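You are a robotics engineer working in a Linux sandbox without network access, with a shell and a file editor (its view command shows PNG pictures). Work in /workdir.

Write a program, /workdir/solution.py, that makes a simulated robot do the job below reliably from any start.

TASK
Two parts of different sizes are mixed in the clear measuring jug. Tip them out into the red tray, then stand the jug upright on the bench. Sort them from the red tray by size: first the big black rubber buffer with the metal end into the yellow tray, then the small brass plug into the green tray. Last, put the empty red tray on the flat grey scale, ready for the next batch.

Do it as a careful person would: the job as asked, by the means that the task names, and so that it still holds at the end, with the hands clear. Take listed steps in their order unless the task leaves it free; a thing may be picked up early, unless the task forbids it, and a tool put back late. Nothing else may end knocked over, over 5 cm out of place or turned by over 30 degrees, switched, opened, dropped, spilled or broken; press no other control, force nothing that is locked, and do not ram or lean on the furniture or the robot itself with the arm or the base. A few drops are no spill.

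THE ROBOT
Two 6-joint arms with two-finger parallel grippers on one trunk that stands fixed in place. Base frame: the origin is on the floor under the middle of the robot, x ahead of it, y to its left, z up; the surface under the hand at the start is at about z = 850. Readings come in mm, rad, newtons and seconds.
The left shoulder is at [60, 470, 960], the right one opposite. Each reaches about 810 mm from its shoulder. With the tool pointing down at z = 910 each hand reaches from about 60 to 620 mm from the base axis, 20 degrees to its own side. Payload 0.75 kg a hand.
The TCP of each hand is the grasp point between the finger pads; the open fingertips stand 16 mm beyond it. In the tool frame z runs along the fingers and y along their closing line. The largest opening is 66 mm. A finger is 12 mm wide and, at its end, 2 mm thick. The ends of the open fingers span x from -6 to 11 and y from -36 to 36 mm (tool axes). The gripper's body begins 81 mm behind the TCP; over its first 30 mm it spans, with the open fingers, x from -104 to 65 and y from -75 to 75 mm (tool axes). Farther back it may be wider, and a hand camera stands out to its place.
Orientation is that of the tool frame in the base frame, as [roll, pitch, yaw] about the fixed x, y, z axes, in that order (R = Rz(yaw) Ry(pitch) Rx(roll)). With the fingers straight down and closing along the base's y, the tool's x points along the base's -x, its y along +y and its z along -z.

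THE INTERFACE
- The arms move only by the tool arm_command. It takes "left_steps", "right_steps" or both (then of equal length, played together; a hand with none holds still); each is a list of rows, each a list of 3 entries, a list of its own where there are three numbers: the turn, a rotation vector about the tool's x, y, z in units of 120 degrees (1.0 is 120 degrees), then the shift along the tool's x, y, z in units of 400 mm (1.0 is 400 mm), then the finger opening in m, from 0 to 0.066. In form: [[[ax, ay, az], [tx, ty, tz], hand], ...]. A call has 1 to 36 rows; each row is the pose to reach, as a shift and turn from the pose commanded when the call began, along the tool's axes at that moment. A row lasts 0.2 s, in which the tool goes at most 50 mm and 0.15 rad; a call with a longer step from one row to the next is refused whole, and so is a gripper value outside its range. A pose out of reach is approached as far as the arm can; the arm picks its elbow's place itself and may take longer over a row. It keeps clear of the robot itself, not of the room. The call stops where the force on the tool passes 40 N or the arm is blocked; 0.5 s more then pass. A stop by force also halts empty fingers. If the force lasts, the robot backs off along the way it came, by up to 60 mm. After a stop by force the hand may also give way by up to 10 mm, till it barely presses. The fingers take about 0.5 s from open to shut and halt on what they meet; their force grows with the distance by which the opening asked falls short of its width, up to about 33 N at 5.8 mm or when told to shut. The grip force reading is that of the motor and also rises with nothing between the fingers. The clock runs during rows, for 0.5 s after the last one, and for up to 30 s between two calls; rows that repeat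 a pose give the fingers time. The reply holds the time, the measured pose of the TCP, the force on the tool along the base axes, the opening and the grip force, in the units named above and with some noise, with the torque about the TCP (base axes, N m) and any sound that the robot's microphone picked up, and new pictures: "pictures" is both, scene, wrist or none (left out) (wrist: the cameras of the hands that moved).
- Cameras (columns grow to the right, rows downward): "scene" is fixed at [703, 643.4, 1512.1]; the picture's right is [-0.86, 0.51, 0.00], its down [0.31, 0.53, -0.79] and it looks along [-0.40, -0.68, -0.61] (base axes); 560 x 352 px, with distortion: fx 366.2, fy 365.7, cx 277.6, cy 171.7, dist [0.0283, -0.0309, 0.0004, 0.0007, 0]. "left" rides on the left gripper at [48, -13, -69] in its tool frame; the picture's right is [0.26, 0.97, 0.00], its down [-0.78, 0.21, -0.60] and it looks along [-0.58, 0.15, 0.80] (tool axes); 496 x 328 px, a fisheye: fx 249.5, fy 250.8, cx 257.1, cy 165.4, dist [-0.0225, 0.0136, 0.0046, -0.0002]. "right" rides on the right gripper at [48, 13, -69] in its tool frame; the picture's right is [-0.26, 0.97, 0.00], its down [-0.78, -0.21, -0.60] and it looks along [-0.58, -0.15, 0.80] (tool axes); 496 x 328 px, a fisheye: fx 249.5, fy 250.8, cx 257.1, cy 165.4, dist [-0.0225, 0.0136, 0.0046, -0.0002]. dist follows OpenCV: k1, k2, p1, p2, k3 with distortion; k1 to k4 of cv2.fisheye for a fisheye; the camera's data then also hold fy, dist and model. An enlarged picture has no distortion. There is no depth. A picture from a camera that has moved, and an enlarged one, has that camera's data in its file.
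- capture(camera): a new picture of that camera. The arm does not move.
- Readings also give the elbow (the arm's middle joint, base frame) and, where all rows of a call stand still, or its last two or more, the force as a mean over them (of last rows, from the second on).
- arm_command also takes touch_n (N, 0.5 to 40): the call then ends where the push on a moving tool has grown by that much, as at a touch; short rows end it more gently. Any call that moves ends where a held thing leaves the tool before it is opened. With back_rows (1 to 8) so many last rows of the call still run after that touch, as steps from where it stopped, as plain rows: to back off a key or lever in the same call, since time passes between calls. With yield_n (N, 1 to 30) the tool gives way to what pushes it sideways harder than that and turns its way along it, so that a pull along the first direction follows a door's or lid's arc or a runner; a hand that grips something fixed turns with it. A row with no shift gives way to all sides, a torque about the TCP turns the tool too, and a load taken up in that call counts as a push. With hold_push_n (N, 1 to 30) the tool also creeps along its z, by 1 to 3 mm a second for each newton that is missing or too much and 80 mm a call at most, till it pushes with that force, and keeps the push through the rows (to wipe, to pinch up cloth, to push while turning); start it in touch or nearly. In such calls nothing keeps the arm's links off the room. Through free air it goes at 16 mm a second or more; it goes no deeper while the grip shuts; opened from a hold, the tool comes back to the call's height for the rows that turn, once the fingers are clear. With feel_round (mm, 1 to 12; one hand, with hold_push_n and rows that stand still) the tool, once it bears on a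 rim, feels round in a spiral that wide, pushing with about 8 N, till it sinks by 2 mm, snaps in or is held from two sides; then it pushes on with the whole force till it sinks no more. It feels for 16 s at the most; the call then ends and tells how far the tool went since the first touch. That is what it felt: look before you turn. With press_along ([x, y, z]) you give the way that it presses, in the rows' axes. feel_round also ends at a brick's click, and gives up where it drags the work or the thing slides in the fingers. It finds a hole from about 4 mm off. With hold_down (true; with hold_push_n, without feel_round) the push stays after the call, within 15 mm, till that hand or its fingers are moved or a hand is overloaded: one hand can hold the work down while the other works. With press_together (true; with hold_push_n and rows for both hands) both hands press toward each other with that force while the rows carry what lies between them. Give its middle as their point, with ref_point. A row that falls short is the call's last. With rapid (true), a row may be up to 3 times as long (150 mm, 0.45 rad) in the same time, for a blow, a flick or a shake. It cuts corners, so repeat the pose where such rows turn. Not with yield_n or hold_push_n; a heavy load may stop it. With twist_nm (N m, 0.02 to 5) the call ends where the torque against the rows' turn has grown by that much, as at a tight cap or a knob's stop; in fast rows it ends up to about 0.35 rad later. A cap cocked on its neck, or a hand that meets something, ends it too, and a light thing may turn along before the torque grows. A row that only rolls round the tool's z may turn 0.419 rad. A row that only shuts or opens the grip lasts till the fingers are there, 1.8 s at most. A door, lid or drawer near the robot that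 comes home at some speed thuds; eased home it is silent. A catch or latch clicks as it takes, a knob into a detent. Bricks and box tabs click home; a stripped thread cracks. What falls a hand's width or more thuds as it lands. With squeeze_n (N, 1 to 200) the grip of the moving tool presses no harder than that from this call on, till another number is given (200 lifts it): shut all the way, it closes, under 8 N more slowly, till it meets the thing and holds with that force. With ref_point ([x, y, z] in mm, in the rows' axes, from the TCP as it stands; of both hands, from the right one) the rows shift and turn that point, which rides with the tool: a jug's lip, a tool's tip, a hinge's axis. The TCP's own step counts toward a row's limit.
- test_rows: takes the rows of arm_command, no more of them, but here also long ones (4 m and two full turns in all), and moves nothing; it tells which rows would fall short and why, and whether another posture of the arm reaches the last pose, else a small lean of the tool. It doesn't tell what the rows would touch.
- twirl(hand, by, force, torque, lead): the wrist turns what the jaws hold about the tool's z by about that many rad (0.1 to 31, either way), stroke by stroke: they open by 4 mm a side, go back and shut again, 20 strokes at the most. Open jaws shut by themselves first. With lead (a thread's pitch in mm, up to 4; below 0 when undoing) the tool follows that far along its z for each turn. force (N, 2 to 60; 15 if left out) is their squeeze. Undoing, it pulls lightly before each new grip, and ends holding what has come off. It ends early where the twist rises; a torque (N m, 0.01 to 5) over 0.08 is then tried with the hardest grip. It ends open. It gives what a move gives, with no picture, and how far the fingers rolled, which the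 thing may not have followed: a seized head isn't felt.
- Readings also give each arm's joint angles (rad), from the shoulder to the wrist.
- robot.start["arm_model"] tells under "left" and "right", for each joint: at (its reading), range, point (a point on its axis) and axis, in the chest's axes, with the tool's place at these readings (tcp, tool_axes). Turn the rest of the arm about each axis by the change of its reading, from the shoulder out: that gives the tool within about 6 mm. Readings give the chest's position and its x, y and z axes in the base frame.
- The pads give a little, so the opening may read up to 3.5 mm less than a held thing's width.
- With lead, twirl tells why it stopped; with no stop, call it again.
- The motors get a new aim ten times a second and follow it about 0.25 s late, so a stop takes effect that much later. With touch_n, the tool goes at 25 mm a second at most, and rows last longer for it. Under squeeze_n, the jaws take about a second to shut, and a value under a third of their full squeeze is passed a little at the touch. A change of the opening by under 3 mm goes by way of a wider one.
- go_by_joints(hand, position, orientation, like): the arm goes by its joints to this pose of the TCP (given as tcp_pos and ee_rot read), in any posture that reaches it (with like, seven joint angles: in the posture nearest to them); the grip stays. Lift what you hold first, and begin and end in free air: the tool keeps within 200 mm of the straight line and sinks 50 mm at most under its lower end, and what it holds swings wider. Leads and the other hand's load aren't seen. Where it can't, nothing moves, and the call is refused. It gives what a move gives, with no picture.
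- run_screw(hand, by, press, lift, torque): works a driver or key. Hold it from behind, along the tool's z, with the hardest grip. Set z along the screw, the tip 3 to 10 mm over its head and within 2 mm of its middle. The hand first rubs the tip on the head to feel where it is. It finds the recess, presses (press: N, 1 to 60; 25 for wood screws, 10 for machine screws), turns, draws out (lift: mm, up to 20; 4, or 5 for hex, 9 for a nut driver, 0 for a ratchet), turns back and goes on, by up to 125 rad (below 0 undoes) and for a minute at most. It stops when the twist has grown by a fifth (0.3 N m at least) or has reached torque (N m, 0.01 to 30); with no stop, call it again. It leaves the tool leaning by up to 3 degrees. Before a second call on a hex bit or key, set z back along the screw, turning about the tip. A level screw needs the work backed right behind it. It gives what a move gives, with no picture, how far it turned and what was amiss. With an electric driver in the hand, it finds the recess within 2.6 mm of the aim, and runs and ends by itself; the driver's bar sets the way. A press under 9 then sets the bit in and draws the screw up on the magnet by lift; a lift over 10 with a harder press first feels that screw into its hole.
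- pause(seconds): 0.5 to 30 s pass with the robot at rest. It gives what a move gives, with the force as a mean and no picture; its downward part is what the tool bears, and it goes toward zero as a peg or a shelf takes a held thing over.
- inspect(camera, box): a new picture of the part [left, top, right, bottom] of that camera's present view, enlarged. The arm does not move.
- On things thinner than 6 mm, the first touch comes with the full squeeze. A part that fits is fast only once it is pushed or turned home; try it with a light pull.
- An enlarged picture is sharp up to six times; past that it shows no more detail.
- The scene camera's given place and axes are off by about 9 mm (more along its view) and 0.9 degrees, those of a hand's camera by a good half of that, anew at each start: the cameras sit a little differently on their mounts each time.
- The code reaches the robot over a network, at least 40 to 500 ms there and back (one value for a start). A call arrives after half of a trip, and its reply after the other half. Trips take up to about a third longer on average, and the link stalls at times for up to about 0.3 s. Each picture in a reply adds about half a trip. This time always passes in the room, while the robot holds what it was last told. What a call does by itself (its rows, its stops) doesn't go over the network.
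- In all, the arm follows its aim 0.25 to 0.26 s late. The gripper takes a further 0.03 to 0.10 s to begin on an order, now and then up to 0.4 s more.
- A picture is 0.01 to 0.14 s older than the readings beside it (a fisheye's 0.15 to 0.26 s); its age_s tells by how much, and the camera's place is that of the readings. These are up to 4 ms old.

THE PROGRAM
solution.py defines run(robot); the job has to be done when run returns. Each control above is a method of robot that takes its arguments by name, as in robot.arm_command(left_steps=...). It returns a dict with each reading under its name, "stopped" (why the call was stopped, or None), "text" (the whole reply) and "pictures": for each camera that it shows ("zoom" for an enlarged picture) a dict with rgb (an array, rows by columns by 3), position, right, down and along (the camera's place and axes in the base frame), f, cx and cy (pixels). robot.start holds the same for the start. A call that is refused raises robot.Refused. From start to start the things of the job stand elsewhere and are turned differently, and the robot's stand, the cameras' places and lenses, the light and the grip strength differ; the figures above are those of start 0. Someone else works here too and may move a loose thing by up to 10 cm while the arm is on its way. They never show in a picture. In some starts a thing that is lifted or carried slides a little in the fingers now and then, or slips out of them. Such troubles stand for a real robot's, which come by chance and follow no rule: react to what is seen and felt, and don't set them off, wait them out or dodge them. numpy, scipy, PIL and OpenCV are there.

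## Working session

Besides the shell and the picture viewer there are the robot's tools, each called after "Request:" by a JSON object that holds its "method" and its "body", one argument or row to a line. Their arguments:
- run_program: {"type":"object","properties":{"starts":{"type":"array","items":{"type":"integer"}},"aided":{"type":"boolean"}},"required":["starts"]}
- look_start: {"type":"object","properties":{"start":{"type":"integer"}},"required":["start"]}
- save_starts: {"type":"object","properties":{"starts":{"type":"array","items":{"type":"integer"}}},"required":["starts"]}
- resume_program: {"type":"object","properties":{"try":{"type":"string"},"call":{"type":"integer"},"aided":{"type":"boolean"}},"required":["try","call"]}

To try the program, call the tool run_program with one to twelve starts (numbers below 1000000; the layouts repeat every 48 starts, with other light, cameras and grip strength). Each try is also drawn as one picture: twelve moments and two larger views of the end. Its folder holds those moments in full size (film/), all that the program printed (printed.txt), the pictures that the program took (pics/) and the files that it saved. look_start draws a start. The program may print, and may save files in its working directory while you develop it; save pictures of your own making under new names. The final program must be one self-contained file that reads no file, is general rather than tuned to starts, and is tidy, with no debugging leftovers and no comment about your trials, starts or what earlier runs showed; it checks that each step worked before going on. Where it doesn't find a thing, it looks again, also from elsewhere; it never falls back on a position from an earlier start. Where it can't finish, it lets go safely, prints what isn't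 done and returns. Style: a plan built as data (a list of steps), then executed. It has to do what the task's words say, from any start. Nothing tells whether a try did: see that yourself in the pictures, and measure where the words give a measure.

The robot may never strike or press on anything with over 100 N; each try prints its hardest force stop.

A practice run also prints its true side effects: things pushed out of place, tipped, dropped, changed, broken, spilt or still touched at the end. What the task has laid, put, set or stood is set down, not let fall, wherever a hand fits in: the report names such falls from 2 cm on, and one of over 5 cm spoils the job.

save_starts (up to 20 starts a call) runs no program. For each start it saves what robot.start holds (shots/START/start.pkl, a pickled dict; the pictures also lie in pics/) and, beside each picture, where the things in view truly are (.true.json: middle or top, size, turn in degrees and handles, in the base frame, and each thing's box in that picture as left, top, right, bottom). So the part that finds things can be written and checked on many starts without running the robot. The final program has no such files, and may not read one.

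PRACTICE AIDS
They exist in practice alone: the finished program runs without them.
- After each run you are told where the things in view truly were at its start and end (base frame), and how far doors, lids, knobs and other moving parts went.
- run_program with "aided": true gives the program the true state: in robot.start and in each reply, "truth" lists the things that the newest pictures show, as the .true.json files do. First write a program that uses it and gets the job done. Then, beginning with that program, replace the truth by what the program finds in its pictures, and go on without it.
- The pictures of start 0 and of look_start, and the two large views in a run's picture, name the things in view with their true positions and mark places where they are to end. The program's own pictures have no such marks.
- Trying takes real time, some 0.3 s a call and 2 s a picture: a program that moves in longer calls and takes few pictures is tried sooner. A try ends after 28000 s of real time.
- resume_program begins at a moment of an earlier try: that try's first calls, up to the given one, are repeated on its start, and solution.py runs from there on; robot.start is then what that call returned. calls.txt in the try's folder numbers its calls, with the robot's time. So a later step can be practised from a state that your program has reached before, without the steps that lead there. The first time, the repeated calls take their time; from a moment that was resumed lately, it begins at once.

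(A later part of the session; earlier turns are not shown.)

View /workdir/runs/024_start4038/film.png

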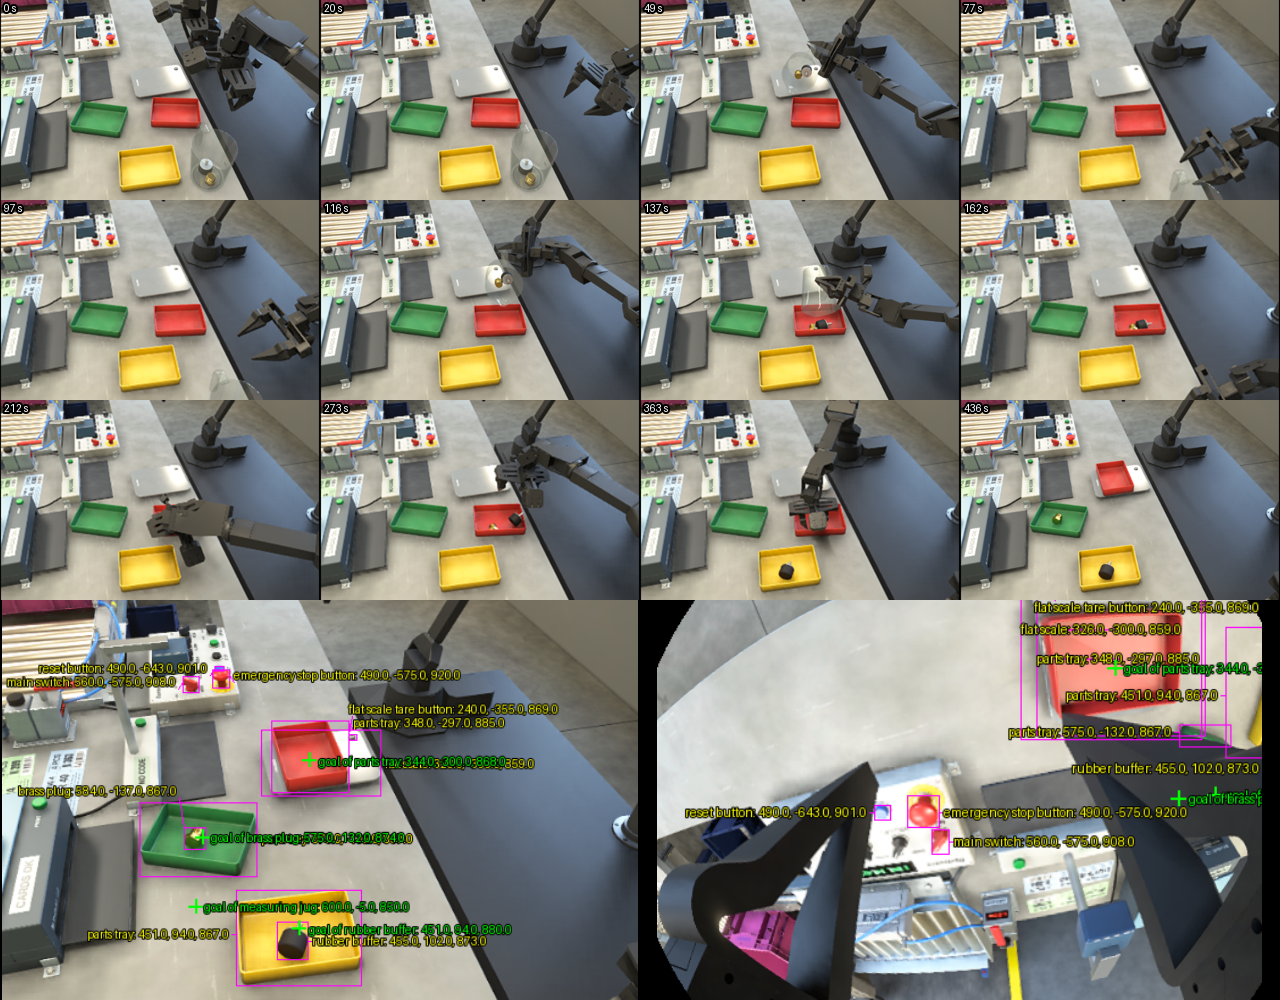

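View /workdir/runs/024_start4022/film.png

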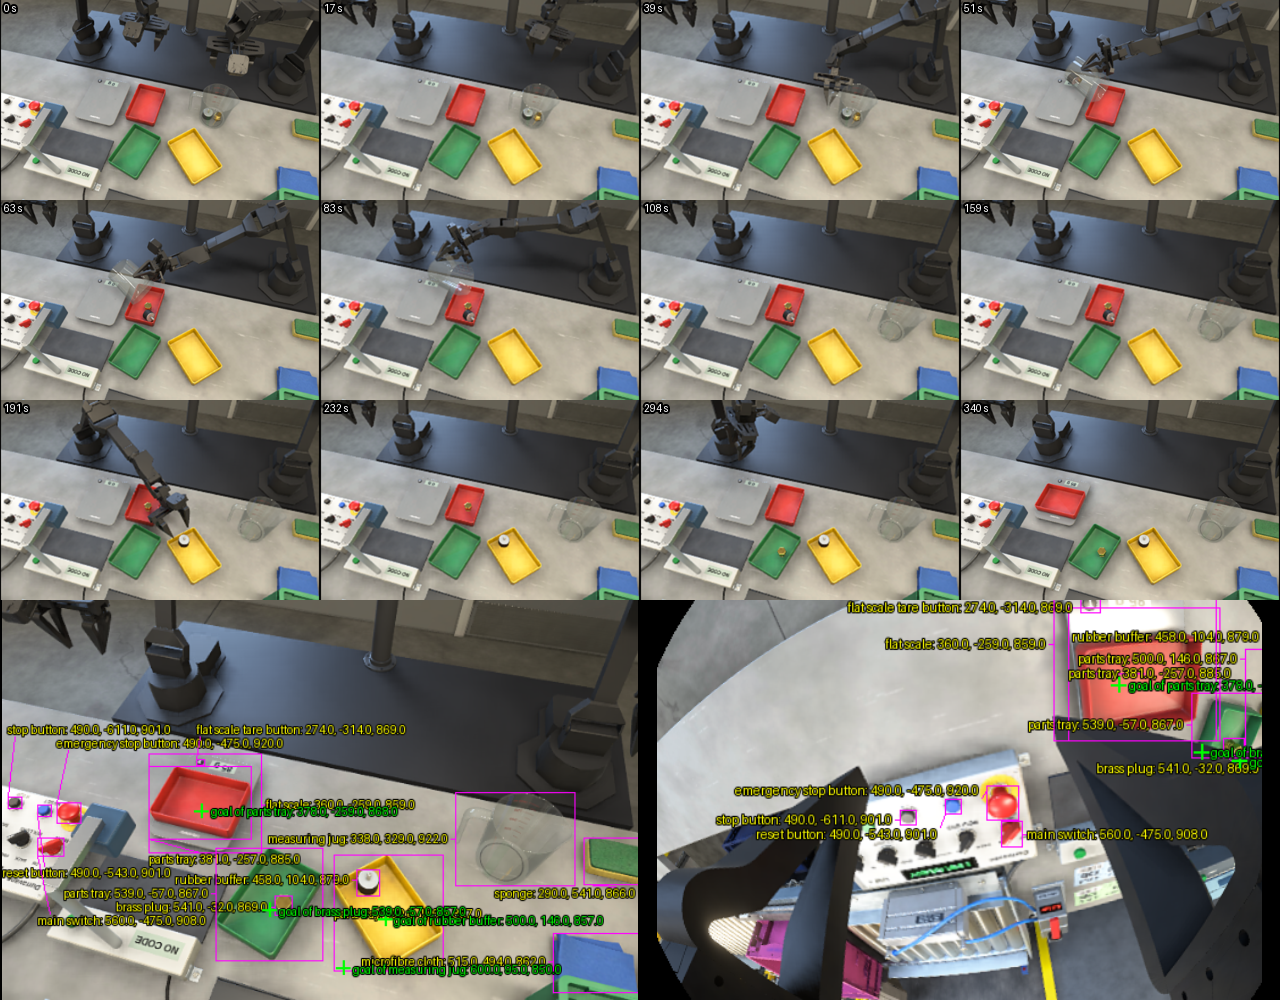

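```bash
cd /workdir && cat runs/024_start4038/printed.txt; head -c 9000 runs/024_start4038/calls.txt; ls runs/024_start4038/film; ls src; wc -l src/*
```

```text
Could not tip the parts into the red tray and stand the jug upright: the left arm met something.
Could not put the buffer into the yellow tray: it slipped from the left hand.
Done.
1 0.1 s capture
2 1.0 s capture
3 1.9 s capture
4 2.9 s capture
5 4.2 s capture
6 9.1 s arm_command
7 13.3 s arm_command
8 13.3 s capture
9 18.9 s arm_command
10 18.9 s capture
11 19.7 s inspect
12 20.2 s capture
13 30.5 s arm_command
14 31.2 s arm_command
15 33.2 s arm_command
16 33.2 s capture
17 35.1 s arm_command
18 36.6 s arm_command
19 37.8 s arm_command
20 39.0 s arm_command
21 40.3 s arm_command
22 42.1 s arm_command
23 44.6 s arm_command
24 49.3 s arm_command
25 49.4 s capture
26 52.2 s arm_command
27 53.8 s arm_command
28 55.1 s arm_command
29 56.6 s arm_command
30 58.0 s arm_command
31 65.8 s arm_command
32 67.2 s arm_command
33 68.9 s arm_command
34 70.3 s arm_command
35 71.8 s arm_command
36 74.0 s arm_command
37 76.0 s arm_command
38 77.2 s arm_command
39 78.1 s arm_command
40 78.2 s capture
41 80.6 s arm_command
42 83.7 s arm_command
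43 83.7 s capture
44 89.7 s arm_command
45 89.8 s capture
46 90.5 s inspect
47 91.2 s capture
48 96.7 s arm_command
49 98.7 s arm_command
50 98.7 s capture
51 100.8 s arm_command
52 102.5 s arm_command
53 103.7 s arm_command
54 104.9 s arm_command
55 106.2 s arm_command
56 108.0 s arm_command
57 110.5 s arm_command
58 115.5 s arm_command
59 115.6 s capture
60 120.4 s arm_command
61 120.4 s capture
62 124.6 s arm_command
63 124.7 s capture
64 128.8 s arm_command
65 128.9 s capture
66 132.9 s arm_command
67 132.9 s capture
68 136.8 s arm_command
69 136.8 s capture
70 140.8 s arm_command
71 140.8 s capture
72 145.0 s arm_command
73 145.1 s capture
74 153.6 s arm_command
75 159.0 s arm_command
76 160.9 s arm_command
77 162.4 s arm_command
78 164.0 s arm_command
79 166.1 s arm_command
80 168.1 s arm_command
81 169.3 s arm_command
82 170.2 s arm_command
83 170.3 s capture
84 172.4 s arm_command
85 179.8 s arm_command
86 183.8 s arm_command
87 183.9 s capture
88 184.9 s inspect
89 190.5 s arm_command
90 190.5 s capture
91 191.6 s inspect
92 199.4 s arm_command
93 204.6 s arm_command
94 204.6 s capture
95 205.8 s inspect
96 211.9 s arm_command
97 212.0 s capture
98 212.4 s inspect
99 230.2 s arm_command
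100 230.3 s capture
101 230.8 s inspect
102 233.7 s arm_command
103 234.8 s arm_command
104 236.2 s arm_command
105 237.4 s arm_command
106 238.5 s arm_command
107 239.9 s arm_command
108 242.0 s arm_command
109 243.9 s arm_command
110 246.9 s arm_command
111 248.3 s arm_command
112 250.3 s arm_command
113 251.4 s arm_command
114 252.8 s arm_command
115 258.4 s arm_command
116 258.4 s capture
117 259.5 s inspect
118 263.0 s inspect
119 266.3 s inspect
120 272.5 s arm_command
121 272.7 s capture
122 273.7 s inspect
123 279.1 s arm_command
124 279.1 s capture
125 280.0 s inspect
126 294.1 s arm_command
127 298.3 s arm_command
128 298.4 s capture
129 298.8 s inspect
130 301.6 s arm_command
131 302.7 s arm_command
132 304.1 s arm_command
133 305.2 s arm_command
134 306.4 s arm_command
135 307.8 s arm_command
136 309.7 s arm_command
137 311.7 s arm_command
138 315.7 s arm_command
139 315.8 s capture
140 318.1 s arm_command
141 319.4 s arm_command
142 321.0 s arm_command
143 322.9 s arm_command
144 324.9 s arm_command
145 326.1 s arm_command
146 326.1 s capture
147 326.6 s inspect
148 334.8 s arm_command
149 334.9 s capture
150 336.0 s inspect
151 344.3 s arm_command
152 344.4 s capture
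153 345.5 s inspect
154 354.7 s arm_command
155 354.7 s capture
156 355.7 s inspect
157 357.8 s arm_command
158 358.9 s arm_command
159 360.3 s arm_command
160 361.5 s arm_command
161 362.6 s arm_command
162 364.0 s arm_command
163 366.4 s arm_command
164 368.3 s arm_command
165 372.4 s arm_command
166 372.5 s capture
167 374.8 s arm_command
168 376.1 s arm_command
169 377.7 s arm_command
170 379.7 s arm_command
171 381.6 s arm_command
172 382.8 s arm_command
173 382.9 s capture
174 383.3 s inspect
175 390.1 s arm_command
176 390.1 s capture
177 393.1 s inspect
178 396.5 s arm_command
179 396.6 s capture
180 403.3 s arm_command
181 403.4 s capture
182 405.5 s arm_command
183 406.9 s arm_command
184 408.1 s arm_command
185 409.2 s arm_command
186 410.6 s arm_command
187 412.4 s arm_command
188 414.4 s arm_command
189 417.8 s arm_command
190 417.9 s capture
191 419.5 s arm_command
192 420.9 s arm_command
193 422.4 s arm_command
194 424.2 s arm_command
195 426.2 s arm_command
196 427.3 s arm_command
197 430.4 s arm_command
198 430.4 s capture
199 436.4 s arm_command
00_0s.png
01_20s.png
02_49s.png
03_77s.png
04_97s.png
05_116s.png
06_137s.png
07_162s.png
08_212s.png
09_273s.png
10_363s.png
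11_436s.png
a_geom.py
b_view.py
c_survey.py
d_parts.py
e_shapes.py
g_arm.py
h_pour.py
i_grips.py
j_job.py
  232 src/a_geom.py
  217 src/b_view.py
  268 src/c_survey.py
  129 src/d_parts.py
  141 src/e_shapes.py
  276 src/g_arm.py
   74 src/h_pour.py
  148 src/i_grips.py
  423 src/j_job.py
 1908 total
```

```bash
cd /workdir && ls runs/024_start4038/pics | head -60; cat src/h_pour.py; sed -n 1,200p src/j_job.py
```

```text
000_left.json
000_left.png
000_right.json
000_right.png
000_scene.json
000_scene.png
001_left.json
001_left.png
002_right.json
002_right.png
003_scene.json
003_scene.png
004_left.json
004_left.png
005_right.json
005_right.png
009_left.json
009_left.png
012_left.json
012_left.png
013_zoom.json
013_zoom.png
014_scene.json
014_scene.png
019_left.json
019_left.png
031_scene.json
031_scene.png
050_left.json
050_left.png
054_left.json
054_left.png
057_left.json
057_left.png
058_zoom.json
058_zoom.png
059_scene.json
059_scene.png
063_left.json
063_left.png
075_scene.json
075_scene.png
077_scene.json
077_scene.png
079_scene.json
079_scene.png
081_scene.json
081_scene.png
083_scene.json
083_scene.png
085_scene.json
085_scene.png
087_scene.json
087_scene.png
089_scene.json
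089_scene.png
101_left.json
101_left.png
107_right.json
107_right.png
# ---------------------------------------------------------------- carrying and tipping the jug

JUG_LIP, JUG_GRIP = np.array([64.0, 0, JUG_HEIGHT]), np.array([-95.0, 0, 90])
JUG_POINTS = np.vstack([JUG_BODY, JUG_HANDLE])
JUG_SKIN = np.vstack([JUG_BODY] + [ring(49.5 + 10.5 * z / JUG_HEIGHT, z, 48) for z in np.linspace(0, JUG_HEIGHT, 30)])
JUG_CLEAR = BENCH + FILLED_HEIGHT + 15
SAFE_TILT, LEVEL_TILT, FULL_TILT = rad(65), rad(88), rad(125)


def handle_grip(side):
    """The tool's pose in the jug's frame: across the handle from one side, camera on top."""
    return frame(leaning(-side * np.pi / 2, rad(60), np.pi), JUG_GRIP) @ frame(position=(0, 0, 3) - PAD)


def aloft(jug):
    """The jug's pose at the height where it passes over trays, though it droops from its handle."""
    lowest = carry(jug, JUG_BODY)[:, 2].min() - 20 * max(jug[2, 2], 0) ** 2
    return shifted(jug, (JUG_CLEAR - lowest) * UP)


def tipped(tray, azimuth, twist, tilt):
    """The jug, twisted about its axis and tilted towards an azimuth, its lip as deep in a tray as there is room."""
    level, axes = np.interp(tilt, (SAFE_TILT, LEVEL_TILT), (0, 1)), turn_z(azimuth) @ turn_y(tilt)
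    lip = tray[:3, 3] + (30 - 42 * level) * turn_z(azimuth)[:, 0]
    jug = aloft(frame(axes @ turn_z(twist), lip - axes @ JUG_LIP))
    skin = carry(inv(tray) @ jug, JUG_SKIN)
    below = np.where((abs(skin[:, :2]) < TRAY_HALF - 12).all(1), 8, TRAY_HEIGHT)
    return shifted(jug, level * (below + 7 - skin[:, 2]).max() * UP)


def jug_way(start, end, held):
    """Tool poses that carry the jug, held at this pose in the tool's frame, over everything on the bench."""
    return [aloft(tool @ held) @ inv(held) for tool in between(start @ inv(held), end @ inv(held), 22, 0.08)]


def plan_pour(hand, jug, tray, held):
    """The merit, azimuth and twist of the easiest way to tip.

    Best is by the spout, square to a wall and away from the bench's edge, since the falling parts shove the tray.
    """
    def merit(azimuth, twist):
        tilts = (SAFE_TILT, *np.linspace(LEVEL_TILT, FULL_TILT + 0.05, 5))
        poses = [tipped(tray, azimuth, twist, tilt) for tilt in tilts]
        least = min(ease(hand, pose @ inv(held)) for pose in poses + [aloft(pose) for pose in poses[1::2]])
        if least > 0:
            least = min(least, *(ease(hand, pose) for pose in jug_way(aloft(jug), poses[0], held)[::2]))
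        if least <= 0:
            return -1.0
        return (min(least, 0.2) + 0.2 * min(least, 0.4) + 0.2 * min(np.cos(azimuth), 0.1)
                - 0.12 * abs(wrap(azimuth - place_of(tray)[2], np.pi / 2)) - 0.2 * abs(twist))

    return max((merit(*way), *way) for way in itertools.product(rad(np.arange(0, 360, 5)), rad([0, -25, 25])))


def bare_spots(views, jug):
    """Places near a standing jug where the views show plain bench, or only the jug itself."""
    places = [place_of(jug) + (x, y, 0) for x in (15, 35, 55, 75) for y in range(-120, 151, 30)]
    foot = np.vstack([ring(radius, 0) for radius in (15, 30, 45, 58)])
    footprints = np.array([carry(standing(place), foot) for place in places])
    shown = 0
    for view in views:
        total = view.colour.sum(2)
        plain = (np.ptp(view.colour, axis=2) < 0.08 * total) & (total > 0.55 * view.grey.sum())
        plain = np.maximum(plain * view.clear, view.mask(carry(jug, JUG_POINTS)))
        shown = np.maximum(shown, sample(plain, view.project(footprints), 0))
    return [place for place, share in zip(places, shown.mean(1)) if share > 0.94]


def apart(jug, tray):
    """The gap between a jug, with its handle, and a tray, as seen from above."""
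    x, y, _ = carry(inv(tray) @ jug, JUG_POINTS).T
    return beyond(abs(x) - TRAY_HALF[0], abs(y) - TRAY_HALF[1]).min()


# ---------------------------------------------------------------- the job

LOOKOUTS = [np.array([x, y, BENCH]) for x, y in ((350, 200), (400, -200), (470, 0), (330, 380), (330, -380))]
HANDLE_GAP = 36.0


def lookouts(expected):
    """Points to search around: where a thing is expected, then the rest of the bench from there outwards."""
    expected = np.r_[expected[:2], BENCH]
    return [expected] + sorted((point for point in LOOKOUTS if norm(point - expected) > 60),
                               key=lambda point: norm(point - expected))


class Job(Cell):
    """The steps of the job. Each checks its own result, raises Trouble if it is wrong, and can be begun again."""

    def __init__(self, robot):
        super().__init__(robot)
        self.jug_spots, self.just_tipped = [], False
        self.parts, self.found_in, self.tried, self.handled = {}, {}, [], set()

    def get_bearings(self):
        survey = self.survey
        for point in [None, *LOOKOUTS]:
            if point is not None:
                self.look_at(point, 420)
            for hand in sorted(set(SIDE) - survey.known):
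                survey.learn_mount(survey.view(hand, self.robot.capture(camera=hand)["pictures"][hand], self.reading))
            for camera in ("scene", *SIDE):
                self.look(camera)
            if survey.known >= {*SIDE, *Survey.TRAYS}:
                return
        raise Trouble("the trays or the fingers cannot be made out")

    def find_tray(self, name, hand=None):
        """A close view of a tray."""
        for point in lookouts(self.trays[name][:3, 3]):
            expected = self.trays[name][:3, 3]
            view = self.look_at(point, 270 if norm(point - expected) < 60 else 420, hand)
            if name in self.survey.seen:
                middle = self.trays[name][:3, 3]
                return view if norm(middle - point) < 60 else self.look_at(middle, 270, hand)
        raise Trouble(f"the {name} tray is not to be seen")

    # ---- the jug

    def measure_jug(self, place):
        """A view across its handle that shows the jug standing near a place, or None. Its pose is noted."""
        for _ in range(3):
            self.jug, yaw = standing(place), place[2]
            view = self.look_at(carry(self.jug, (-30, 0, 60)), 300, like=leaning(yaw - np.pi / 2, 0.6)[:, 2])
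            support, place = fit_jug(self.enlarge(view, carry(self.jug, np.vstack([JUG_BODY, ring(105, 130)]))), place)
            if support < 0.45:
                break
            if support > 0.5 and abs(wrap(place[2] - yaw)) < 0.5:
                self.jug = standing(place)
                return view
        return None

    def find_jug(self):
        """Find the standing jug, and bare places near it where it could be stood."""
        for point in lookouts(LOOKOUTS[0] if self.jug is None else self.jug[:3, 3]):
            view = self.look_at(point, 420)
            support, place = spot_jug(view, point, 230)
            if support > 0.4 and (close := self.measure_jug(place)):
                self.jug_spots = bare_spots([view, close, self.look("scene")], self.jug) + [place_of(self.jug)]
                return
        raise Trouble("the jug is not to be seen standing")

    def jug_room(self, jug):
        """How far a jug's foot keeps from the nearest tray."""
        return -max(depth_in(tray, jug[:2, 3]) for tray in self.trays.values()) - 55

    def jug_in_place(self, arm):
        """Whether the hand that is poised at the jug's handle sees it there; small errors are put right."""
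        support, place = refit_jug(self.look(arm.hand), place_of(self.jug), (3e-4, 3e-3, 5))
        if support > 0.3:
            self.jug = standing(place)
        return support > 0.3

    def take_jug(self, tray):
        """Lift the jug by its handle, with a hold that allows tipping it into a tray."""
        holds = [(plan_pour(hand, self.jug, self.trays[tray], inv(handle_grip(side)))[0], hand, side)
                 for hand, side in itertools.product(SIDE, (1, -1))
                 if min(ease(hand, backed(self.jug @ handle_grip(side), by)) for by in (0, 70)) > 0.05]
        if not holds or max(holds)[0] < -0.5:
            raise Trouble("no hand can take the jug and tip it")
        _, hand, side = max(holds)
        arm, grip = self.use(hand), handle_grip(side)
        arm.travel(shifted(backed(self.jug @ grip, 85), 80 * UP))
        arm.line(backed(self.jug @ grip, 70), 15)
        if not self.jug_in_place(arm):
            raise Trouble("the jug is no longer where it was")
        arm.close_in(self.jug @ grip, HANDLE_GAP, 3, 14)
        arm.take("jug", self.jug, JUG_POINTS)
        self.jug = None
        arm.line(aloft(arm.aim @ arm.load.held) @ inv(arm.load.held), 12)
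        return arm

    def jug_spot(self, arm):
        """Where to stand the carried jug: easy to reach, and far from the trays, most of all the red one."""
        def merit(jug):
            tool = jug @ inv(arm.load.held)
            slack = min(ease(arm.hand, pose) for pose in (tool, backed(tool, 70), shifted(tool, 70 * UP)))
            if slack < 0.05 or self.jug_room(jug) < 5:
                return -9
            gaps = [min(apart(jug, self.trays[name]), 130) for name in ("red", *self.trays)]
            return min(slack, 0.25) + sum(gaps) / 500

        return max((standing(spot + (0, 0, turned)) for spot in self.jug_spots for turned in (0, 0.2, 0.4)), key=merit)

    def carry_jug(self, arm, jug):
        arm.follow(jug_way(arm.aim @ arm.load.held, jug, arm.load.held))

    def watch(self, tray):
        """The pose of a tray that may have been nudged."""
        self.survey.loosen(tray, 15)
        self.look("scene")
        return self.trays[tray]

    def tip_jug(self, arm, tray):
        """Tip the carried jug slowly over a tray, keeping its lip over the tray, and tilt it back."""
        held, pose = arm.load.held, self.trays[tray]
        for _ in range(3):
            merit, *way = plan_pour(arm.hand, arm.aim @ held, pose, held)
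            if merit < -0.5:
                raise Trouble(f"the jug cannot be tipped over the {tray} tray")
            self.carry_jug(arm, tipped(pose, *way, SAFE_TILT))
            planned, pose = pose, self.watch(tray)
            if norm(pose[:3, 3] - planned[:3, 3]) < 20:
                break
        arm.follow([tipped(pose, *way, tilt) @ inv(held) for tilt in np.linspace(SAFE_TILT, LEVEL_TILT, 15)])
        for tilt in np.linspace(LEVEL_TILT, FULL_TILT, 7)[1:]:
            arm.follow(between(arm.aim, tipped(self.watch(tray), *way, tilt) @ inv(held), 4, 0.01))
        self.just_tipped, pose = True, self.watch(tray)
        poses = [aloft(tipped(pose, *way, tilt)) @ inv(held) for tilt in np.linspace(FULL_TILT, SAFE_TILT, 15)]
        arm.follow(between(arm.aim, poses[0], 4) + poses[:1] * 3 + poses)

    def set_jug_down(self, arm):
        """Stand the carried jug aside and draw the hand away. Returns whether the jug is seen standing there."""
        jug = self.jug_spot(arm)
        self.carry_jug(arm, aloft(jug))
        arm.put_down(jug @ inv(arm.load.held), HANDLE_GAP)
        self.jug = jug
        arm.line(backed(arm.aim, 15))
        stands = self.jug_in_place(arm)
        arm.line(arm.within_reach(shifted(backed(arm.aim, 15), 80 * UP)))
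        return stands

    def make_room(self, place):
        """Stand the jug farther off if it is near a place."""
        if norm(self.jug[:2, 3] - place[:2]) < 260:
            self.find_jug()
            if not self.set_jug_down(self.take_jug("red")):
                raise Trouble("the jug is not seen standing where it was put")

    def stand_jug(self):
        if not ("jug" in self.carried and self.set_jug_down(self.carried["jug"])):
            self.find_jug()
        if self.jug_room(self.jug) < -5:
            self.make_room(self.jug[:2, 3])

    def empty_jug(self, tray):
        """Tip the jug out over a tray, stand it on the bench, and see that the parts have left it."""
        if not self.just_tipped:
            self.find_jug()
            self.tip_jug(self.take_jug(tray), tray)
        self.stand_jug()
        self.just_tipped, self.parts = False, dict.fromkeys(PARTS, self.trays[tray])
        for name in PARTS:
            self.find_part(name)
            if norm(self.parts[name][:2, 3] - self.jug[:2, 3]) < 45:
                raise Trouble(f"the {name} is still in the jug")

    # ---- the parts

    def see_part(self, name, view, middle, reach):
        """An enlarged view of a part that shows within reach of a middle, or None. Its pose and its tray are noted."""
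        places = [place for place in spot_part([view], self.trays, name, middle, reach)
                  if floor_at(self.trays, place) > BENCH or place[0] > STAND and self.leeway(place[None]) > -90]
        for place in places[:3]:
            close = self.enlarge(view, np.r_[place, TRAY_FLOOR + 15] + ring(90, 0))
            pose, quality = fit_part([close], self.trays, name, place)
            if quality > 0.53:
                self.parts[name] = pose
                around = [tray for tray, at in self.trays.items() if depth_in(at, pose[:2, 3]) > 0]
                self.found_in[name] = around[0] if around else None
                return close
        return None

    def find_part(self, name, hand=None):
        """Find a part, in and around the trays nearest to where it was, then all over. Returns a close view of it."""
        last = self.parts[name][:2, 3]
        for tray in sorted(self.trays, key=lambda tray: -depth_in(self.trays[tray], last)):
            if close := self.see_part(name, self.find_tray(tray, hand), self.trays[tray][:3, 3], 220):
                return close
        for point in lookouts(last):
            if close := self.see_part(name, self.look_at(point, 330, hand, unlike=-UP), point, 220):
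                return close
        raise Trouble(f"the {name} is not to be seen")
```

```bash
cd /workdir && cat src/g_arm.py; ls dev
```

```text
# ---------------------------------------------------------------- moving and looking

HOVER = 55.0
Load = namedtuple("Load", "name held points home")   # pose and points in the tool frame; the tool's pose when taken


class Slipped(Trouble):
    """What a hand held has left it."""


def lag(hand, q, way):
    """How far friction and weight keep each joint from its command after it moved the given way."""
    tool, elbow, wrist = skeleton(hand, q)
    radii = [norm((point - shoulder(hand))[:2]) for point in (elbow, wrist, carry(tool, (0, 0, -110)))]
    load = np.dot(radii, (0.0069, 0.0029, 0.0088))
    rising = np.array([-0.0015, -0.002, -0.008, -0.003, -0.003, -0.004])
    falling = np.array([0.0015, 0.0043 * load, 0.004, 0.003, 0.003, 0.004])
    return (rising + falling) / 2 + way * (rising - falling) / 2


def heading_to(hand, point):
    return np.arctan2(*(point[:2] - shoulder(hand)[:2])[::-1])


def backed(pose, by):
    """A tool pose drawn back along the fingers."""
    return pose @ frame(position=(0, 0, -by))


class Arm:
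    """Moves one hand through true poses, allowing for joint offsets, friction and sag."""

    def __init__(self, cell, hand):
        self.cell, self.hand, self.gap, self.load = cell, hand, OPEN, None
        self.command = read_pose(cell.reading, hand)
        self.wanted = read_joints(cell.reading, hand)
        self.way, self.bias = np.zeros(6), np.zeros(6)

    @property
    def offsets(self):
        return self.cell.survey.offsets(self.hand)

    @property
    def pose(self):
        """Where the tool is."""
        return forward(self.hand, read_joints(self.cell.reading, self.hand) + self.offsets)

    @property
    def aim(self):
        """Where the tool was last sent."""
        return forward(self.hand, self.wanted + self.offsets)

    @property
    def shortfall(self):
        return norm(self.pose[:3, 3] - self.aim[:3, 3])

    @property
    def opening(self):
        return self.cell.reading[self.hand + "_finger_gap"]

    def joints(self, pose):
        q = inverse(self.hand, pose)
        if q is None:
            raise Trouble(f"a pose is out of the {self.hand} arm's reach")
        return q - self.offsets

    def comfort(self, pose, extra=np.zeros((0, 3))):
        """Up to 1 for a pose well in reach and clear of the room; below 0 for one that will not do."""
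        slack = ease(self.hand, pose)
        if slack <= 0.02:
            return -1.0
        points = np.vstack([arm_points(self.hand, inverse(self.hand, pose)), carry(pose, extra)])
        return min(slack / 0.25, (self.cell.headroom(points) - 4) / 15, (self.cell.leeway(points) + 30) / 40, 1.0)

    def effort(self, pose):
        return abs(inverse(self.hand, pose) - self.wanted).sum()

    def send(self, path, gaps, **options):
        """Run through joint readings, a row each. If the arm is held up, returns how many of them were passed."""
        steps, last, way, command = [], self.wanted, self.way, self.command
        for index, (q, gap) in enumerate(zip(path, gaps)):
            way = np.where(abs(q - last) > 4e-4, np.sign(q - last), way)
            target = forward(self.hand, q - lag(self.hand, q, way) - self.bias)
            steps += [(pose, gap, q, way, index) for pose in between(command, target, 48, 0.145)]
            last, command = q, target
        while steps:
            chunk, steps = steps[:36], steps[36:]
            changes = [inv(self.command) @ step[0] for step in chunk]
            rows = [[(turn_vector(change[:3, :3]) / rad(120)).tolist(), (change[:3, 3] / 400).tolist(),
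                     float(np.clip(step[1], 0, OPEN)) / 1000] for change, step in zip(changes, chunk)]
            self.cell.reading = self.cell.robot.arm_command(**{self.hand + "_steps": rows}, **options)
            self.command, self.gap, self.wanted, self.way, _ = chunk[-1]
            if self.cell.reading["stopped"] or "out of reach" in self.cell.reading["text"] or self.shortfall > 40:
                self.wanted = read_joints(self.cell.reading, self.hand)
                _, self.gap, _, self.way, index = min(chunk, key=lambda step: abs(step[2] - self.wanted).sum())
                self.command = forward(self.hand, self.wanted - lag(self.hand, self.wanted, 0) - self.bias)
                return index
        return None

    def feel_load(self):
        if self.load and (self.opening < 0.8 or "left the tool" in (self.cell.reading["stopped"] or "")):
            raise Slipped(f"it slipped from the {self.hand} hand")

    def follow(self, poses, touching=False):
        """Go through poses. In free air, joint friction can pass for a push: a stop is tried once more, slowly."""
        path, stops = [self.joints(pose) for pose in poses], []
        while (passed := self.send(path + path[-1:], [self.gap] * (len(path) + 1))) is not None:
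            self.feel_load()
            if touching or len(stops) > 2 or any(norm(self.pose[:3, 3] - stop) < 10 for stop in stops):
                raise Trouble(f"the {self.hand} arm met something")
            stops.append(self.pose[:3, 3])
            path = path[min(passed, len(path) - 1):]
            path = [*np.linspace(self.wanted, path[0], 4)[1:],
                    *(q for a, b in zip(path, path[1:]) for q in ((a + b) / 2, b))]
        self.feel_load()
        if not touching:
            self.bias = np.clip(self.bias + read_joints(self.cell.reading, self.hand) - self.wanted, -0.05, 0.05)

    def line(self, pose, step=25, touching=False):
        """Go straight to a pose, by so many mm a row."""
        self.follow(between(self.aim, pose, step), touching)

    def within_reach(self, pose):
        """The pose, drawn towards the shoulder as far as need be."""
        inward = unit(shoulder(self.hand) - pose[:3, 3]) * [1, 1, 0]
        drawn = (shifted(pose, by * inward) for by in range(0, 200, 8))
        return next((trial for trial in drawn if ease(self.hand, trial) > 0), pose)

    def travel(self, goal):
        """Go to a pose, no higher than it takes to pass over what stands on the way."""
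        start, first, last = self.aim[:3, 3], self.wanted + self.offsets, self.joints(goal) + self.offsets
        count = int(np.ceil(max(norm(goal[:3, 3] - start) / 30, abs(last - first).max() / 0.11, 1)))
        tip = np.vstack([fingers(self.gap)] + ([self.load.points] if self.load else []))
        poses = [self.within_reach(frame(forward(self.hand, q)[:3, :3], place))
                 for q, place in zip(np.linspace(first, last, count + 1), np.linspace(start, goal[:3, 3], count + 1))]
        bodies = [np.vstack([arm_points(self.hand, self.joints(pose) + self.offsets), carry(pose, tip)])
                  for pose in poses]
        needs = np.array([12 - self.cell.headroom(body, FILLED_HEIGHT) for body in bodies])
        apart = abs(np.arange(count + 1) - np.arange(count + 1)[:, None])
        lifts = (needs - 25 * (apart - 1).clip(0)).max(1).clip(0)
        poses = [self.within_reach(shifted(pose, lift * UP)) for pose, lift in zip(poses, lifts)]
        self.follow(between(self.aim, poses[0], 20) + poses[1:] + between(poses[-1], goal, 20))

    def park(self):
        """Stand by, high up in front of the shoulder."""
        goal = frame(leaning(0, 0.1), shoulder(self.hand) + (220, 0, 190))
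        if norm(self.aim[:3, 3] - goal[:3, 3]) > 60:
            self.travel(goal)

    def vantage(self, point, distance, like=-UP, unlike=None):
        """The handiest pose whose camera sees a point, along a sight like one and unlike another; or None."""
        side, best = SIDE[self.hand], (-np.inf, None)
        eye, aside = np.array([48.0, -13 * side, -69]), turn_z(-0.26 * side) @ turn_y(-0.38)
        for swerve, lean, roll in itertools.product(np.linspace(-1.2, 1.2, 7), np.arange(0.1, 0.9, 0.15),
                                                    rad(np.arange(0, 360, 30))):
            sight = leaning(heading_to(self.hand, point) + swerve, lean, roll)
            axes = sight @ aside.T
            pose = frame(axes, point - distance * sight[:, 2] - axes @ eye)
            if (comfort := self.comfort(pose, fingers(OPEN))) > 0.15:
                fresh = 0 if unlike is None else min(norm(sight[:, 2] - unlike), 0.55)
                merit = min(comfort, 0.7) - 0.8 * norm(sight[:, 2] - like) + 2 * fresh - 0.04 * self.effort(pose)
                best = max(best, (merit, pose), key=lambda item: item[0])
        return best[1]

    def grip(self, gap, rows=1):
        """Set the fingers, gradually over so many rows."""
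        gaps = list(np.linspace(self.opening, gap, rows + 1)[1:]) + [gap] * 2
        if self.send([self.wanted] * len(gaps), gaps) is not None:
            self.send([self.wanted] * 3, [gap] * 3)

    def close_in(self, pose, gap, least, most):
        """Bring the fingers, at a gap, to a pose along their length, and shut them on something so wide."""
        self.grip(gap)
        for by in (38, 22, 10):
            self.line(backed(pose, by), 8)
        self.line(pose, 4, touching=True)
        if self.shortfall > 7:
            raise Trouble(f"the {self.hand} fingers came down on something")
        self.grip(0, 3)
        if not least < self.opening < most:
            raise Trouble(f"the {self.hand} fingers missed their hold")

    def withdraw(self):
        """Draw the loosened fingers back along their length and open them."""
        self.line(self.within_reach(backed(self.aim, HOVER)), 10)
        self.grip(OPEN)

    def take(self, name, pose, points):
        """Note that the fingers hold a thing that has this pose and these points in its own frame."""
        held = inv(self.pose) @ pose
        self.load = Load(name, held, carry(held, points), self.pose)

    def put_down(self, goal, gap):
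        """Lower the load till the tool is at a pose, or the load stands sooner, and open to a gap."""
        self.travel(shifted(goal, 30 * UP))
        self.line(shifted(goal, 15 * UP), 6)
        try:
            self.line(goal, 4, touching=True)
        except Slipped:
            raise
        except Trouble:
            pass
        self.load = None
        self.grip(gap, 3)
        self.withdraw()


class Cell:
    """The robot, its newest readings and what its pictures have shown."""

    def __init__(self, robot):
        self.robot, self.reading = robot, robot.start
        self.survey = Survey(robot.start)
        self.arms = {hand: Arm(self, hand) for hand in SIDE}
        self.jug = self.scale = None

    @property
    def carried(self):
        return {arm.load.name: arm for arm in self.arms.values() if arm.load}

    @property
    def trays(self):
        """The poses of the trays that have been seen and are not in a hand."""
        return {name: self.survey.tray(name) for name in Survey.TRAYS
                if name in self.survey.known and name not in self.carried}

    def headroom(self, points, tray_height=TRAY_HEIGHT):
        """The least height of the points over the scale, the trays and the jug."""
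        level = np.full(len(points), SCALE_TOP + 4)
        for pose in self.trays.values():
            over = (abs((points - pose[:3, 3]) @ pose[:3, :2]) < TRAY_HALF + 20).all(1)
            level[over] = np.maximum(level[over], carry(pose, TRAY_CORNERS[::2])[:, 2].max() + tray_height)
        if self.jug is not None:
            x, y = ((points - self.jug[:3, 3]) @ self.jug[:3, :2]).T
            level[np.hypot(x - x.clip(-40, 10), y) < 80] = BENCH + JUG_HEIGHT + 5
        return (points[:, 2] - level).min()

    def leeway(self, points):
        """How far the points keep inside the area between the robot and the job's things, where nothing tall stands."""
        corners = [shoulder("left"), shoulder("right"), (NEAR, 0, 0)]
        corners += [carry(pose, TRAY_CORNERS) for pose in self.trays.values()]
        corners += [carry(pose, ring(70, 0, 8)) for pose in (self.jug, self.scale) if pose is not None]
        sides = ConvexHull(np.vstack(corners)[:, :2]).equations
        return np.maximum(-(points[:, :2] @ sides[:, :2].T + sides[:, 2]).max(1), NEAR - points[:, 0]).min()

    def use(self, hand):
        """The arm, once the other one is out of its way."""
        if not self.arms[OTHER[hand]].load:
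            self.arms[OTHER[hand]].park()
        return self.arms[hand]

    def look(self, camera):
        """A new picture, from which the trays' places and the calibration are brought up to date."""
        view = self.survey.view(camera, self.robot.capture(camera=camera)["pictures"][camera], self.reading)
        loads = [carry(arm.pose, arm.load.points) for arm in self.carried.values()]
        view.blind(loads + [carry(self.jug, solid) for solid in (JUG_BODY, JUG_HANDLE) if self.jug is not None])
        self.survey.learn(view, [name for name in Survey.TRAYS if name not in self.carried])
        view.blind(loads)
        return view

    def enlarge(self, view, points):
        """An enlarged picture of these points, from where the view was just taken."""
        picture = self.robot.inspect(camera=view.camera, box=box_around(view, points))["pictures"]["zoom"]
        close = self.survey.view(view.camera, picture, self.reading)
        close.pose, close.grey = view.pose @ inv(view.given) @ close.given, view.grey
        return close

    def look_at(self, point, distance, hand=None, **sight):
        """A view of a point from a free hand: the given one or else the nearer, if it can."""
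        for name in sorted(SIDE, key=lambda name: (name != hand, norm(shoulder(name) - point))):
            for further in (0, 70, 140):
                pose = None if self.arms[name].load else self.arms[name].vantage(point, distance + further, **sight)
                if pose is not None:
                    self.use(name).travel(pose)
                    return self.look(name)
        raise Trouble("no camera can be brought to see a place")
005_start15.ba
005_start15.fit
005_start3.ba
005_start3.fit
ba.py
bad0.pkl
bad1.pkl
base.py
cal15.pkl
cal3.pkl
d_parts_old.py
dg.py
drop_parts.py
drop_tray.py
e20.py
ed.py
ev.py
feas.py
feas2.py
feas3.py
feas4.py
fing.pkl
fing.py
fit_buffer0.pkl
fit_buffer5.pkl
fit_plug5.pkl
fr.py
full.py
held.pkl
hook.py
jv.py
kin.py
lay.py
lay.txt
lay2.py
lays.py
lib.py
m.png
m1.png
mc0.txt
mc1.txt
mk.sh
mkset.py
mont.py
o0.txt
o1.txt
ov.py
poursim.py
ps.txt
sc0.png
sc1.png
sc2.png
sc3.png
set.pkl
sh.py
t1.py
t10.py
t11.py
t12.py
t13.py
t14.py
t15.py
t16.py
t17.py
t18.py
t19.py
t2.py
t20.py
t21.py
t22.py
t22_010_start0.pkl
t22_010_start19.pkl
t23.py
t24.py
t25.py
t26.py
t27.py
t28.py
t29.py
t3.py
t30.py
t31.py
t32.py
t33.py
t34.py
t35.py
t36.py
t37.py
t38.py
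t39.py
t4.py
t40.py
t41.py
t42.py
t43.py
t44.py
t45.py
t46.py
t47.py
t48.py
t49.py
t5.py
t50.py
t51.py
t52.py
t6.py
t7.py
t8.py
t9.py
tfit.py
tidy.py
unused.py
x1.py
x2.py
x3.py
x4.py
xr.py
```

```bash
cd /workdir && python -c "
from PIL import Image
d='runs/024_start4038/'
fs=['pics/014_scene.png','pics/031_scene.png','pics/059_scene.png','pics/075_scene.png','pics/077_scene.png','film/03_77s.png']
W=Image.new('RGB',(1500,1000))
for i,f in enumerate(fs):
    im=Image.open(d+f).convert('RGB'); s=im.width/560
    im=im.crop((int(220*s),int(20*s),int(470*s),int(270*s))).resize((500,500),Image.LANCZOS)
    W.paste(im,((i%3)*500,(i//3)*500))
W.save('dev/m.png')
"; cat dev/hook.py; cat dev/mk.sh
```

```text
# ---- dev hook
import pickle as _pk, time as _time, traceback as _tb
LAST={}; LOG=[]; NOTES=[]; KEPT=[]; SPY=[]; JL=[]
def _fmt(x):
    if isinstance(x,np.ndarray) and x.shape==(4,4): return '<%s tilt%.0f yaw%.0f>'%(_fmt(x[:3,3]),np.degrees(np.arccos(np.clip(x[2,2],-1,1))),np.degrees(place_of(x)[2]))
    if isinstance(x,np.ndarray): return np.array2string(x,precision=1,suppress_small=True,max_line_width=200) if x.size<10 else 'arr'
    if isinstance(x,(float,np.floating)): return f'{x:.2f}'
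    if isinstance(x,(tuple,list)): return '('+' '.join(map(_fmt,x))+')'
    if isinstance(x,Arm): return x.hand
    if isinstance(x,View): return 'view'
    return str(x)
def note(*a): NOTES.append(f"[{len(LOG)-1}] "+' '.join(map(_fmt,a)))
def keep(tag,v):
    S=SPY[1].survey
    KEPT.append(dict(tag=tag,camera=v.camera,picture=v.picture,pose=v.pose.copy(),arms=v.arms,gaps=v.gaps,mount=v.mount,call=len(LOG)-1,truth=SPY[0].truth,trays={n:S.tray(n) for n in S.TRAYS},extra=dict(grey=v.grey),
        jug=SPY[1].jug,scale=SPY[1].scale,loads={n:a.pose@a.load.held for n,a in SPY[1].carried.items()},tools={h:a.pose for h,a in SPY[1].arms.items()}))
_ci=Cell.__init__
def _c(self,robot): _ci(self,robot); SPY[:]=[robot,self]
Cell.__init__=_c
class Spy:
    def __init__(s,r): s._r=r; s.start=r.start; s.Refused=r.Refused; s.truth=r.start.get('truth'); LOG.append(('start',{},r.start))
    def __getattr__(s,n):
        f=getattr(s._r,n)
        def g(**kw):
            r=f(**kw); LOG.append((n,kw,r))
            if r.get('truth'): s.truth=r['truth']
            if r.get('stopped'): note('STOPPED',r['stopped'])
            if 'sound' in r['text'] or 'heard' in r['text']: note('SOUND',[l for l in r['text'].split('\n') if 'sound' in l or 'heard' in l])
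            return r
        return g
def _wrap(owner,name,show):
    f=getattr(owner,name) if owner else globals()[name]
    def g(*a,**k):
        try: r=f(*a,**k)
        except Trouble as t:
            if not hasattr(t,'_n'): t._n=1; note('TROUBLE in',name,t)
            raise
        s=show(r,*a,**k)
        if s is not None: note(name,*s)
        return r
    setattr(owner,name,g) if owner else globals().__setitem__(name,g)
def _look(v,c,cam):
    keep(f'w{len(LOG)-1}',v); S=c.survey
    now={n:S.state[S.SLOTS[n]][:2].copy() for n in S.known&set(S.TRAYS)}; mv={n:int(norm(now[n]-LAST[n])) for n in now if n in LAST and norm(now[n]-LAST[n])>12}; LAST.update(now)
    return (cam,''.join(n[0] for n in sorted(S.seen)),'MOVED %s'%mv if mv else '','red',S.state[S.SLOTS['red']][:6 if S.doubt[33]>1 else 3]*[1,1,57.3,1,57.3,57.3][:6 if S.doubt[33]>1 else 3])
_wrap(Cell,'look',_look); _wrap(Cell,'enlarge',lambda v,*a:keep(f'z{len(LOG)-1}',v))
for _n in ('spot_jug','spot_scale','plan_tray_move'): _wrap(None,_n,lambda r,*a,**k:(r,))
_wrap(None,'fit_part',lambda r,v,t,n,*a:(n,len(v),*r))
_wrap(None,'plan_grasp',lambda r,c,n,*a,**k:(n,r))
_rj,_rs=refit_jug,refit_scale
def _top(): 
    import sys; return sys._getframe(3).f_code.co_name
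_wrap(None,'refit_jug',lambda r,*a:r if _top()=='jug_in_place' else None)
_wrap(None,'fit_jug',lambda r,*a:r if _top()=='measure_jug' else None)
_wrap(None,'refit_scale',lambda r,*a:r if _top()=='see_scale' else None)
_wrap(Arm,'close_in',lambda r,a,p,*g:(a.hand,"err",(inv(p)@a.pose)[:3,3],'gap',a.opening))
_wrap(Arm,'put_down',lambda r,a,p,g:(a.hand,p))
_wrap(None,'bare_spots',lambda r,v,j:(len(r),max([p[1]-j[1,3] for p in r],default=0)))
_wrap(Job,'let_go',lambda r,*a:())
def _f(r,self,poses,touching=False):
    JL.append(dict(h=self.hand,call=len(LOG)-1,touch=touching,wanted=self.wanted.copy(),way=self.way.copy(),bias=self.bias.copy(),q=read_joints(self.cell.reading,self.hand),err=self.pose[:3,3]-self.aim[:3,3],aim=self.aim,load=self.load and self.load.name,gap=self.opening))
    if touching: return (self.hand,'touch err',self.pose[:3,3]-self.aim[:3,3])
_wrap(Arm,'follow',_f)
_att=attempt
def attempt(job,action,*a):
    note('==',action.__name__,*a); r=_att(job,action,*a)
    if r: note('FAILED',r)
    return r
_run=run
def run(robot):
    t0=_time.process_time()
    try: _run(Spy(robot))
    except Exception: note(_tb.format_exc()); print('CRASH')
    note('cpu',_time.process_time()-t0)
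    for _,_,r in LOG[1:]: r.pop('pictures',None)
    _pk.dump((LOG,JL,KEPT),open('log.pkl','wb')); open('notes.txt','w').write('\n'.join(NOTES)+'\n')
#!/bin/sh
cd /workdir; cat src/[a-y]_*.py "$@" dev/hook.py > solution.py; python -c "import ast;ast.parse(open('/workdir/solution.py').read())"; date
```

View /workdir/dev/m.png

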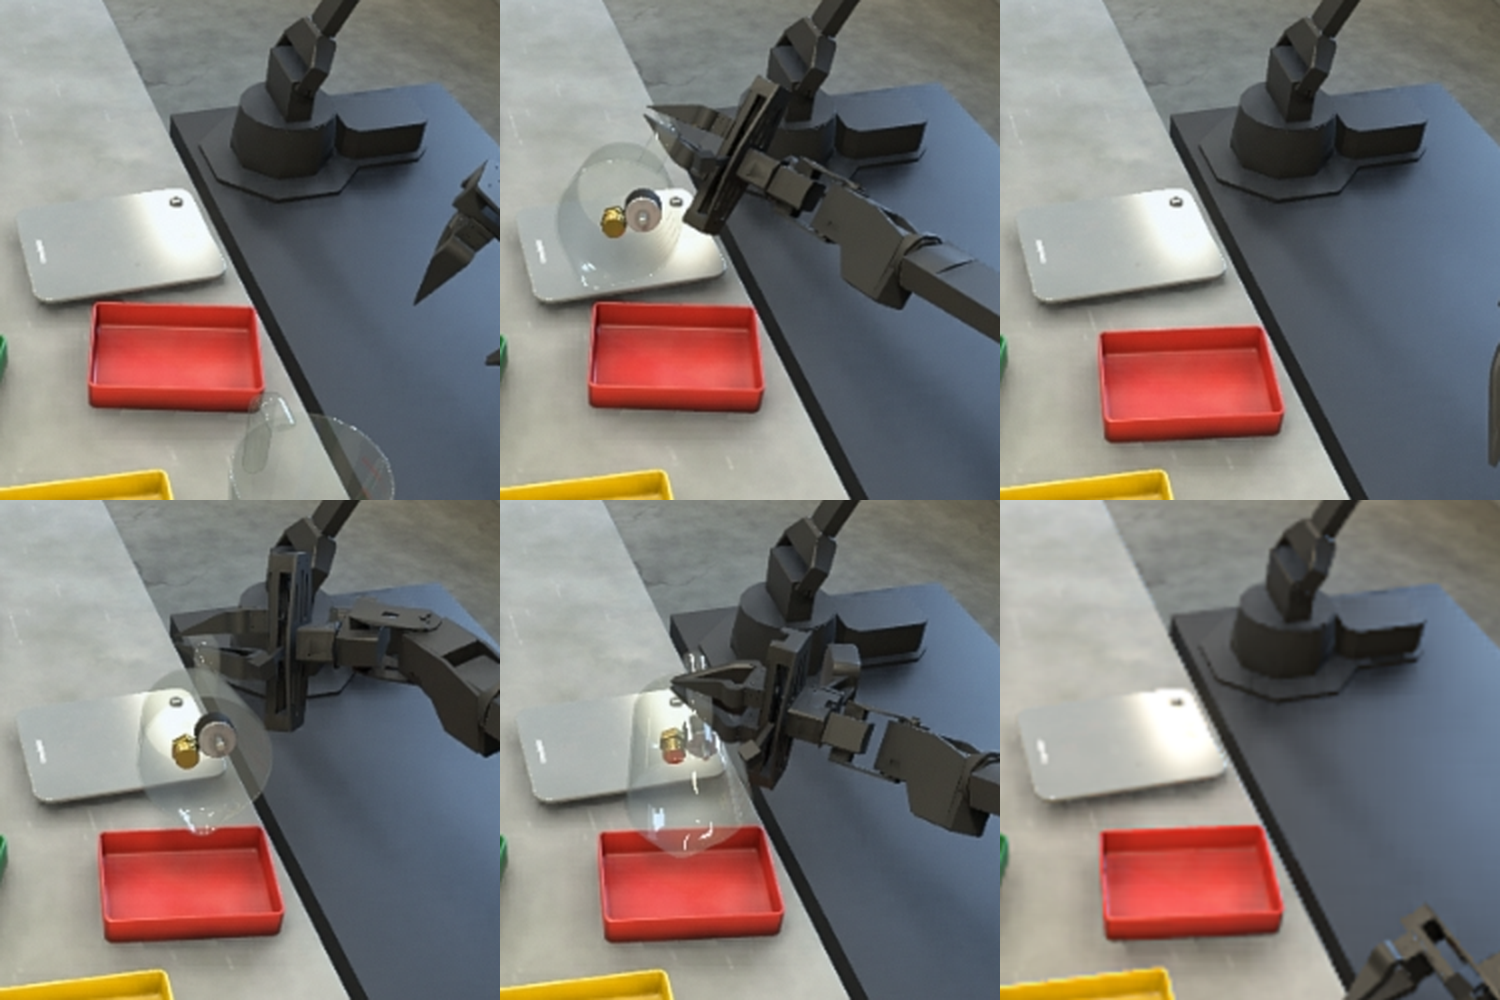

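```bash
cd /workdir && cp solution.py final_023.py && sh dev/mk.sh
```

```text
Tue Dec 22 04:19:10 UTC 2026
```

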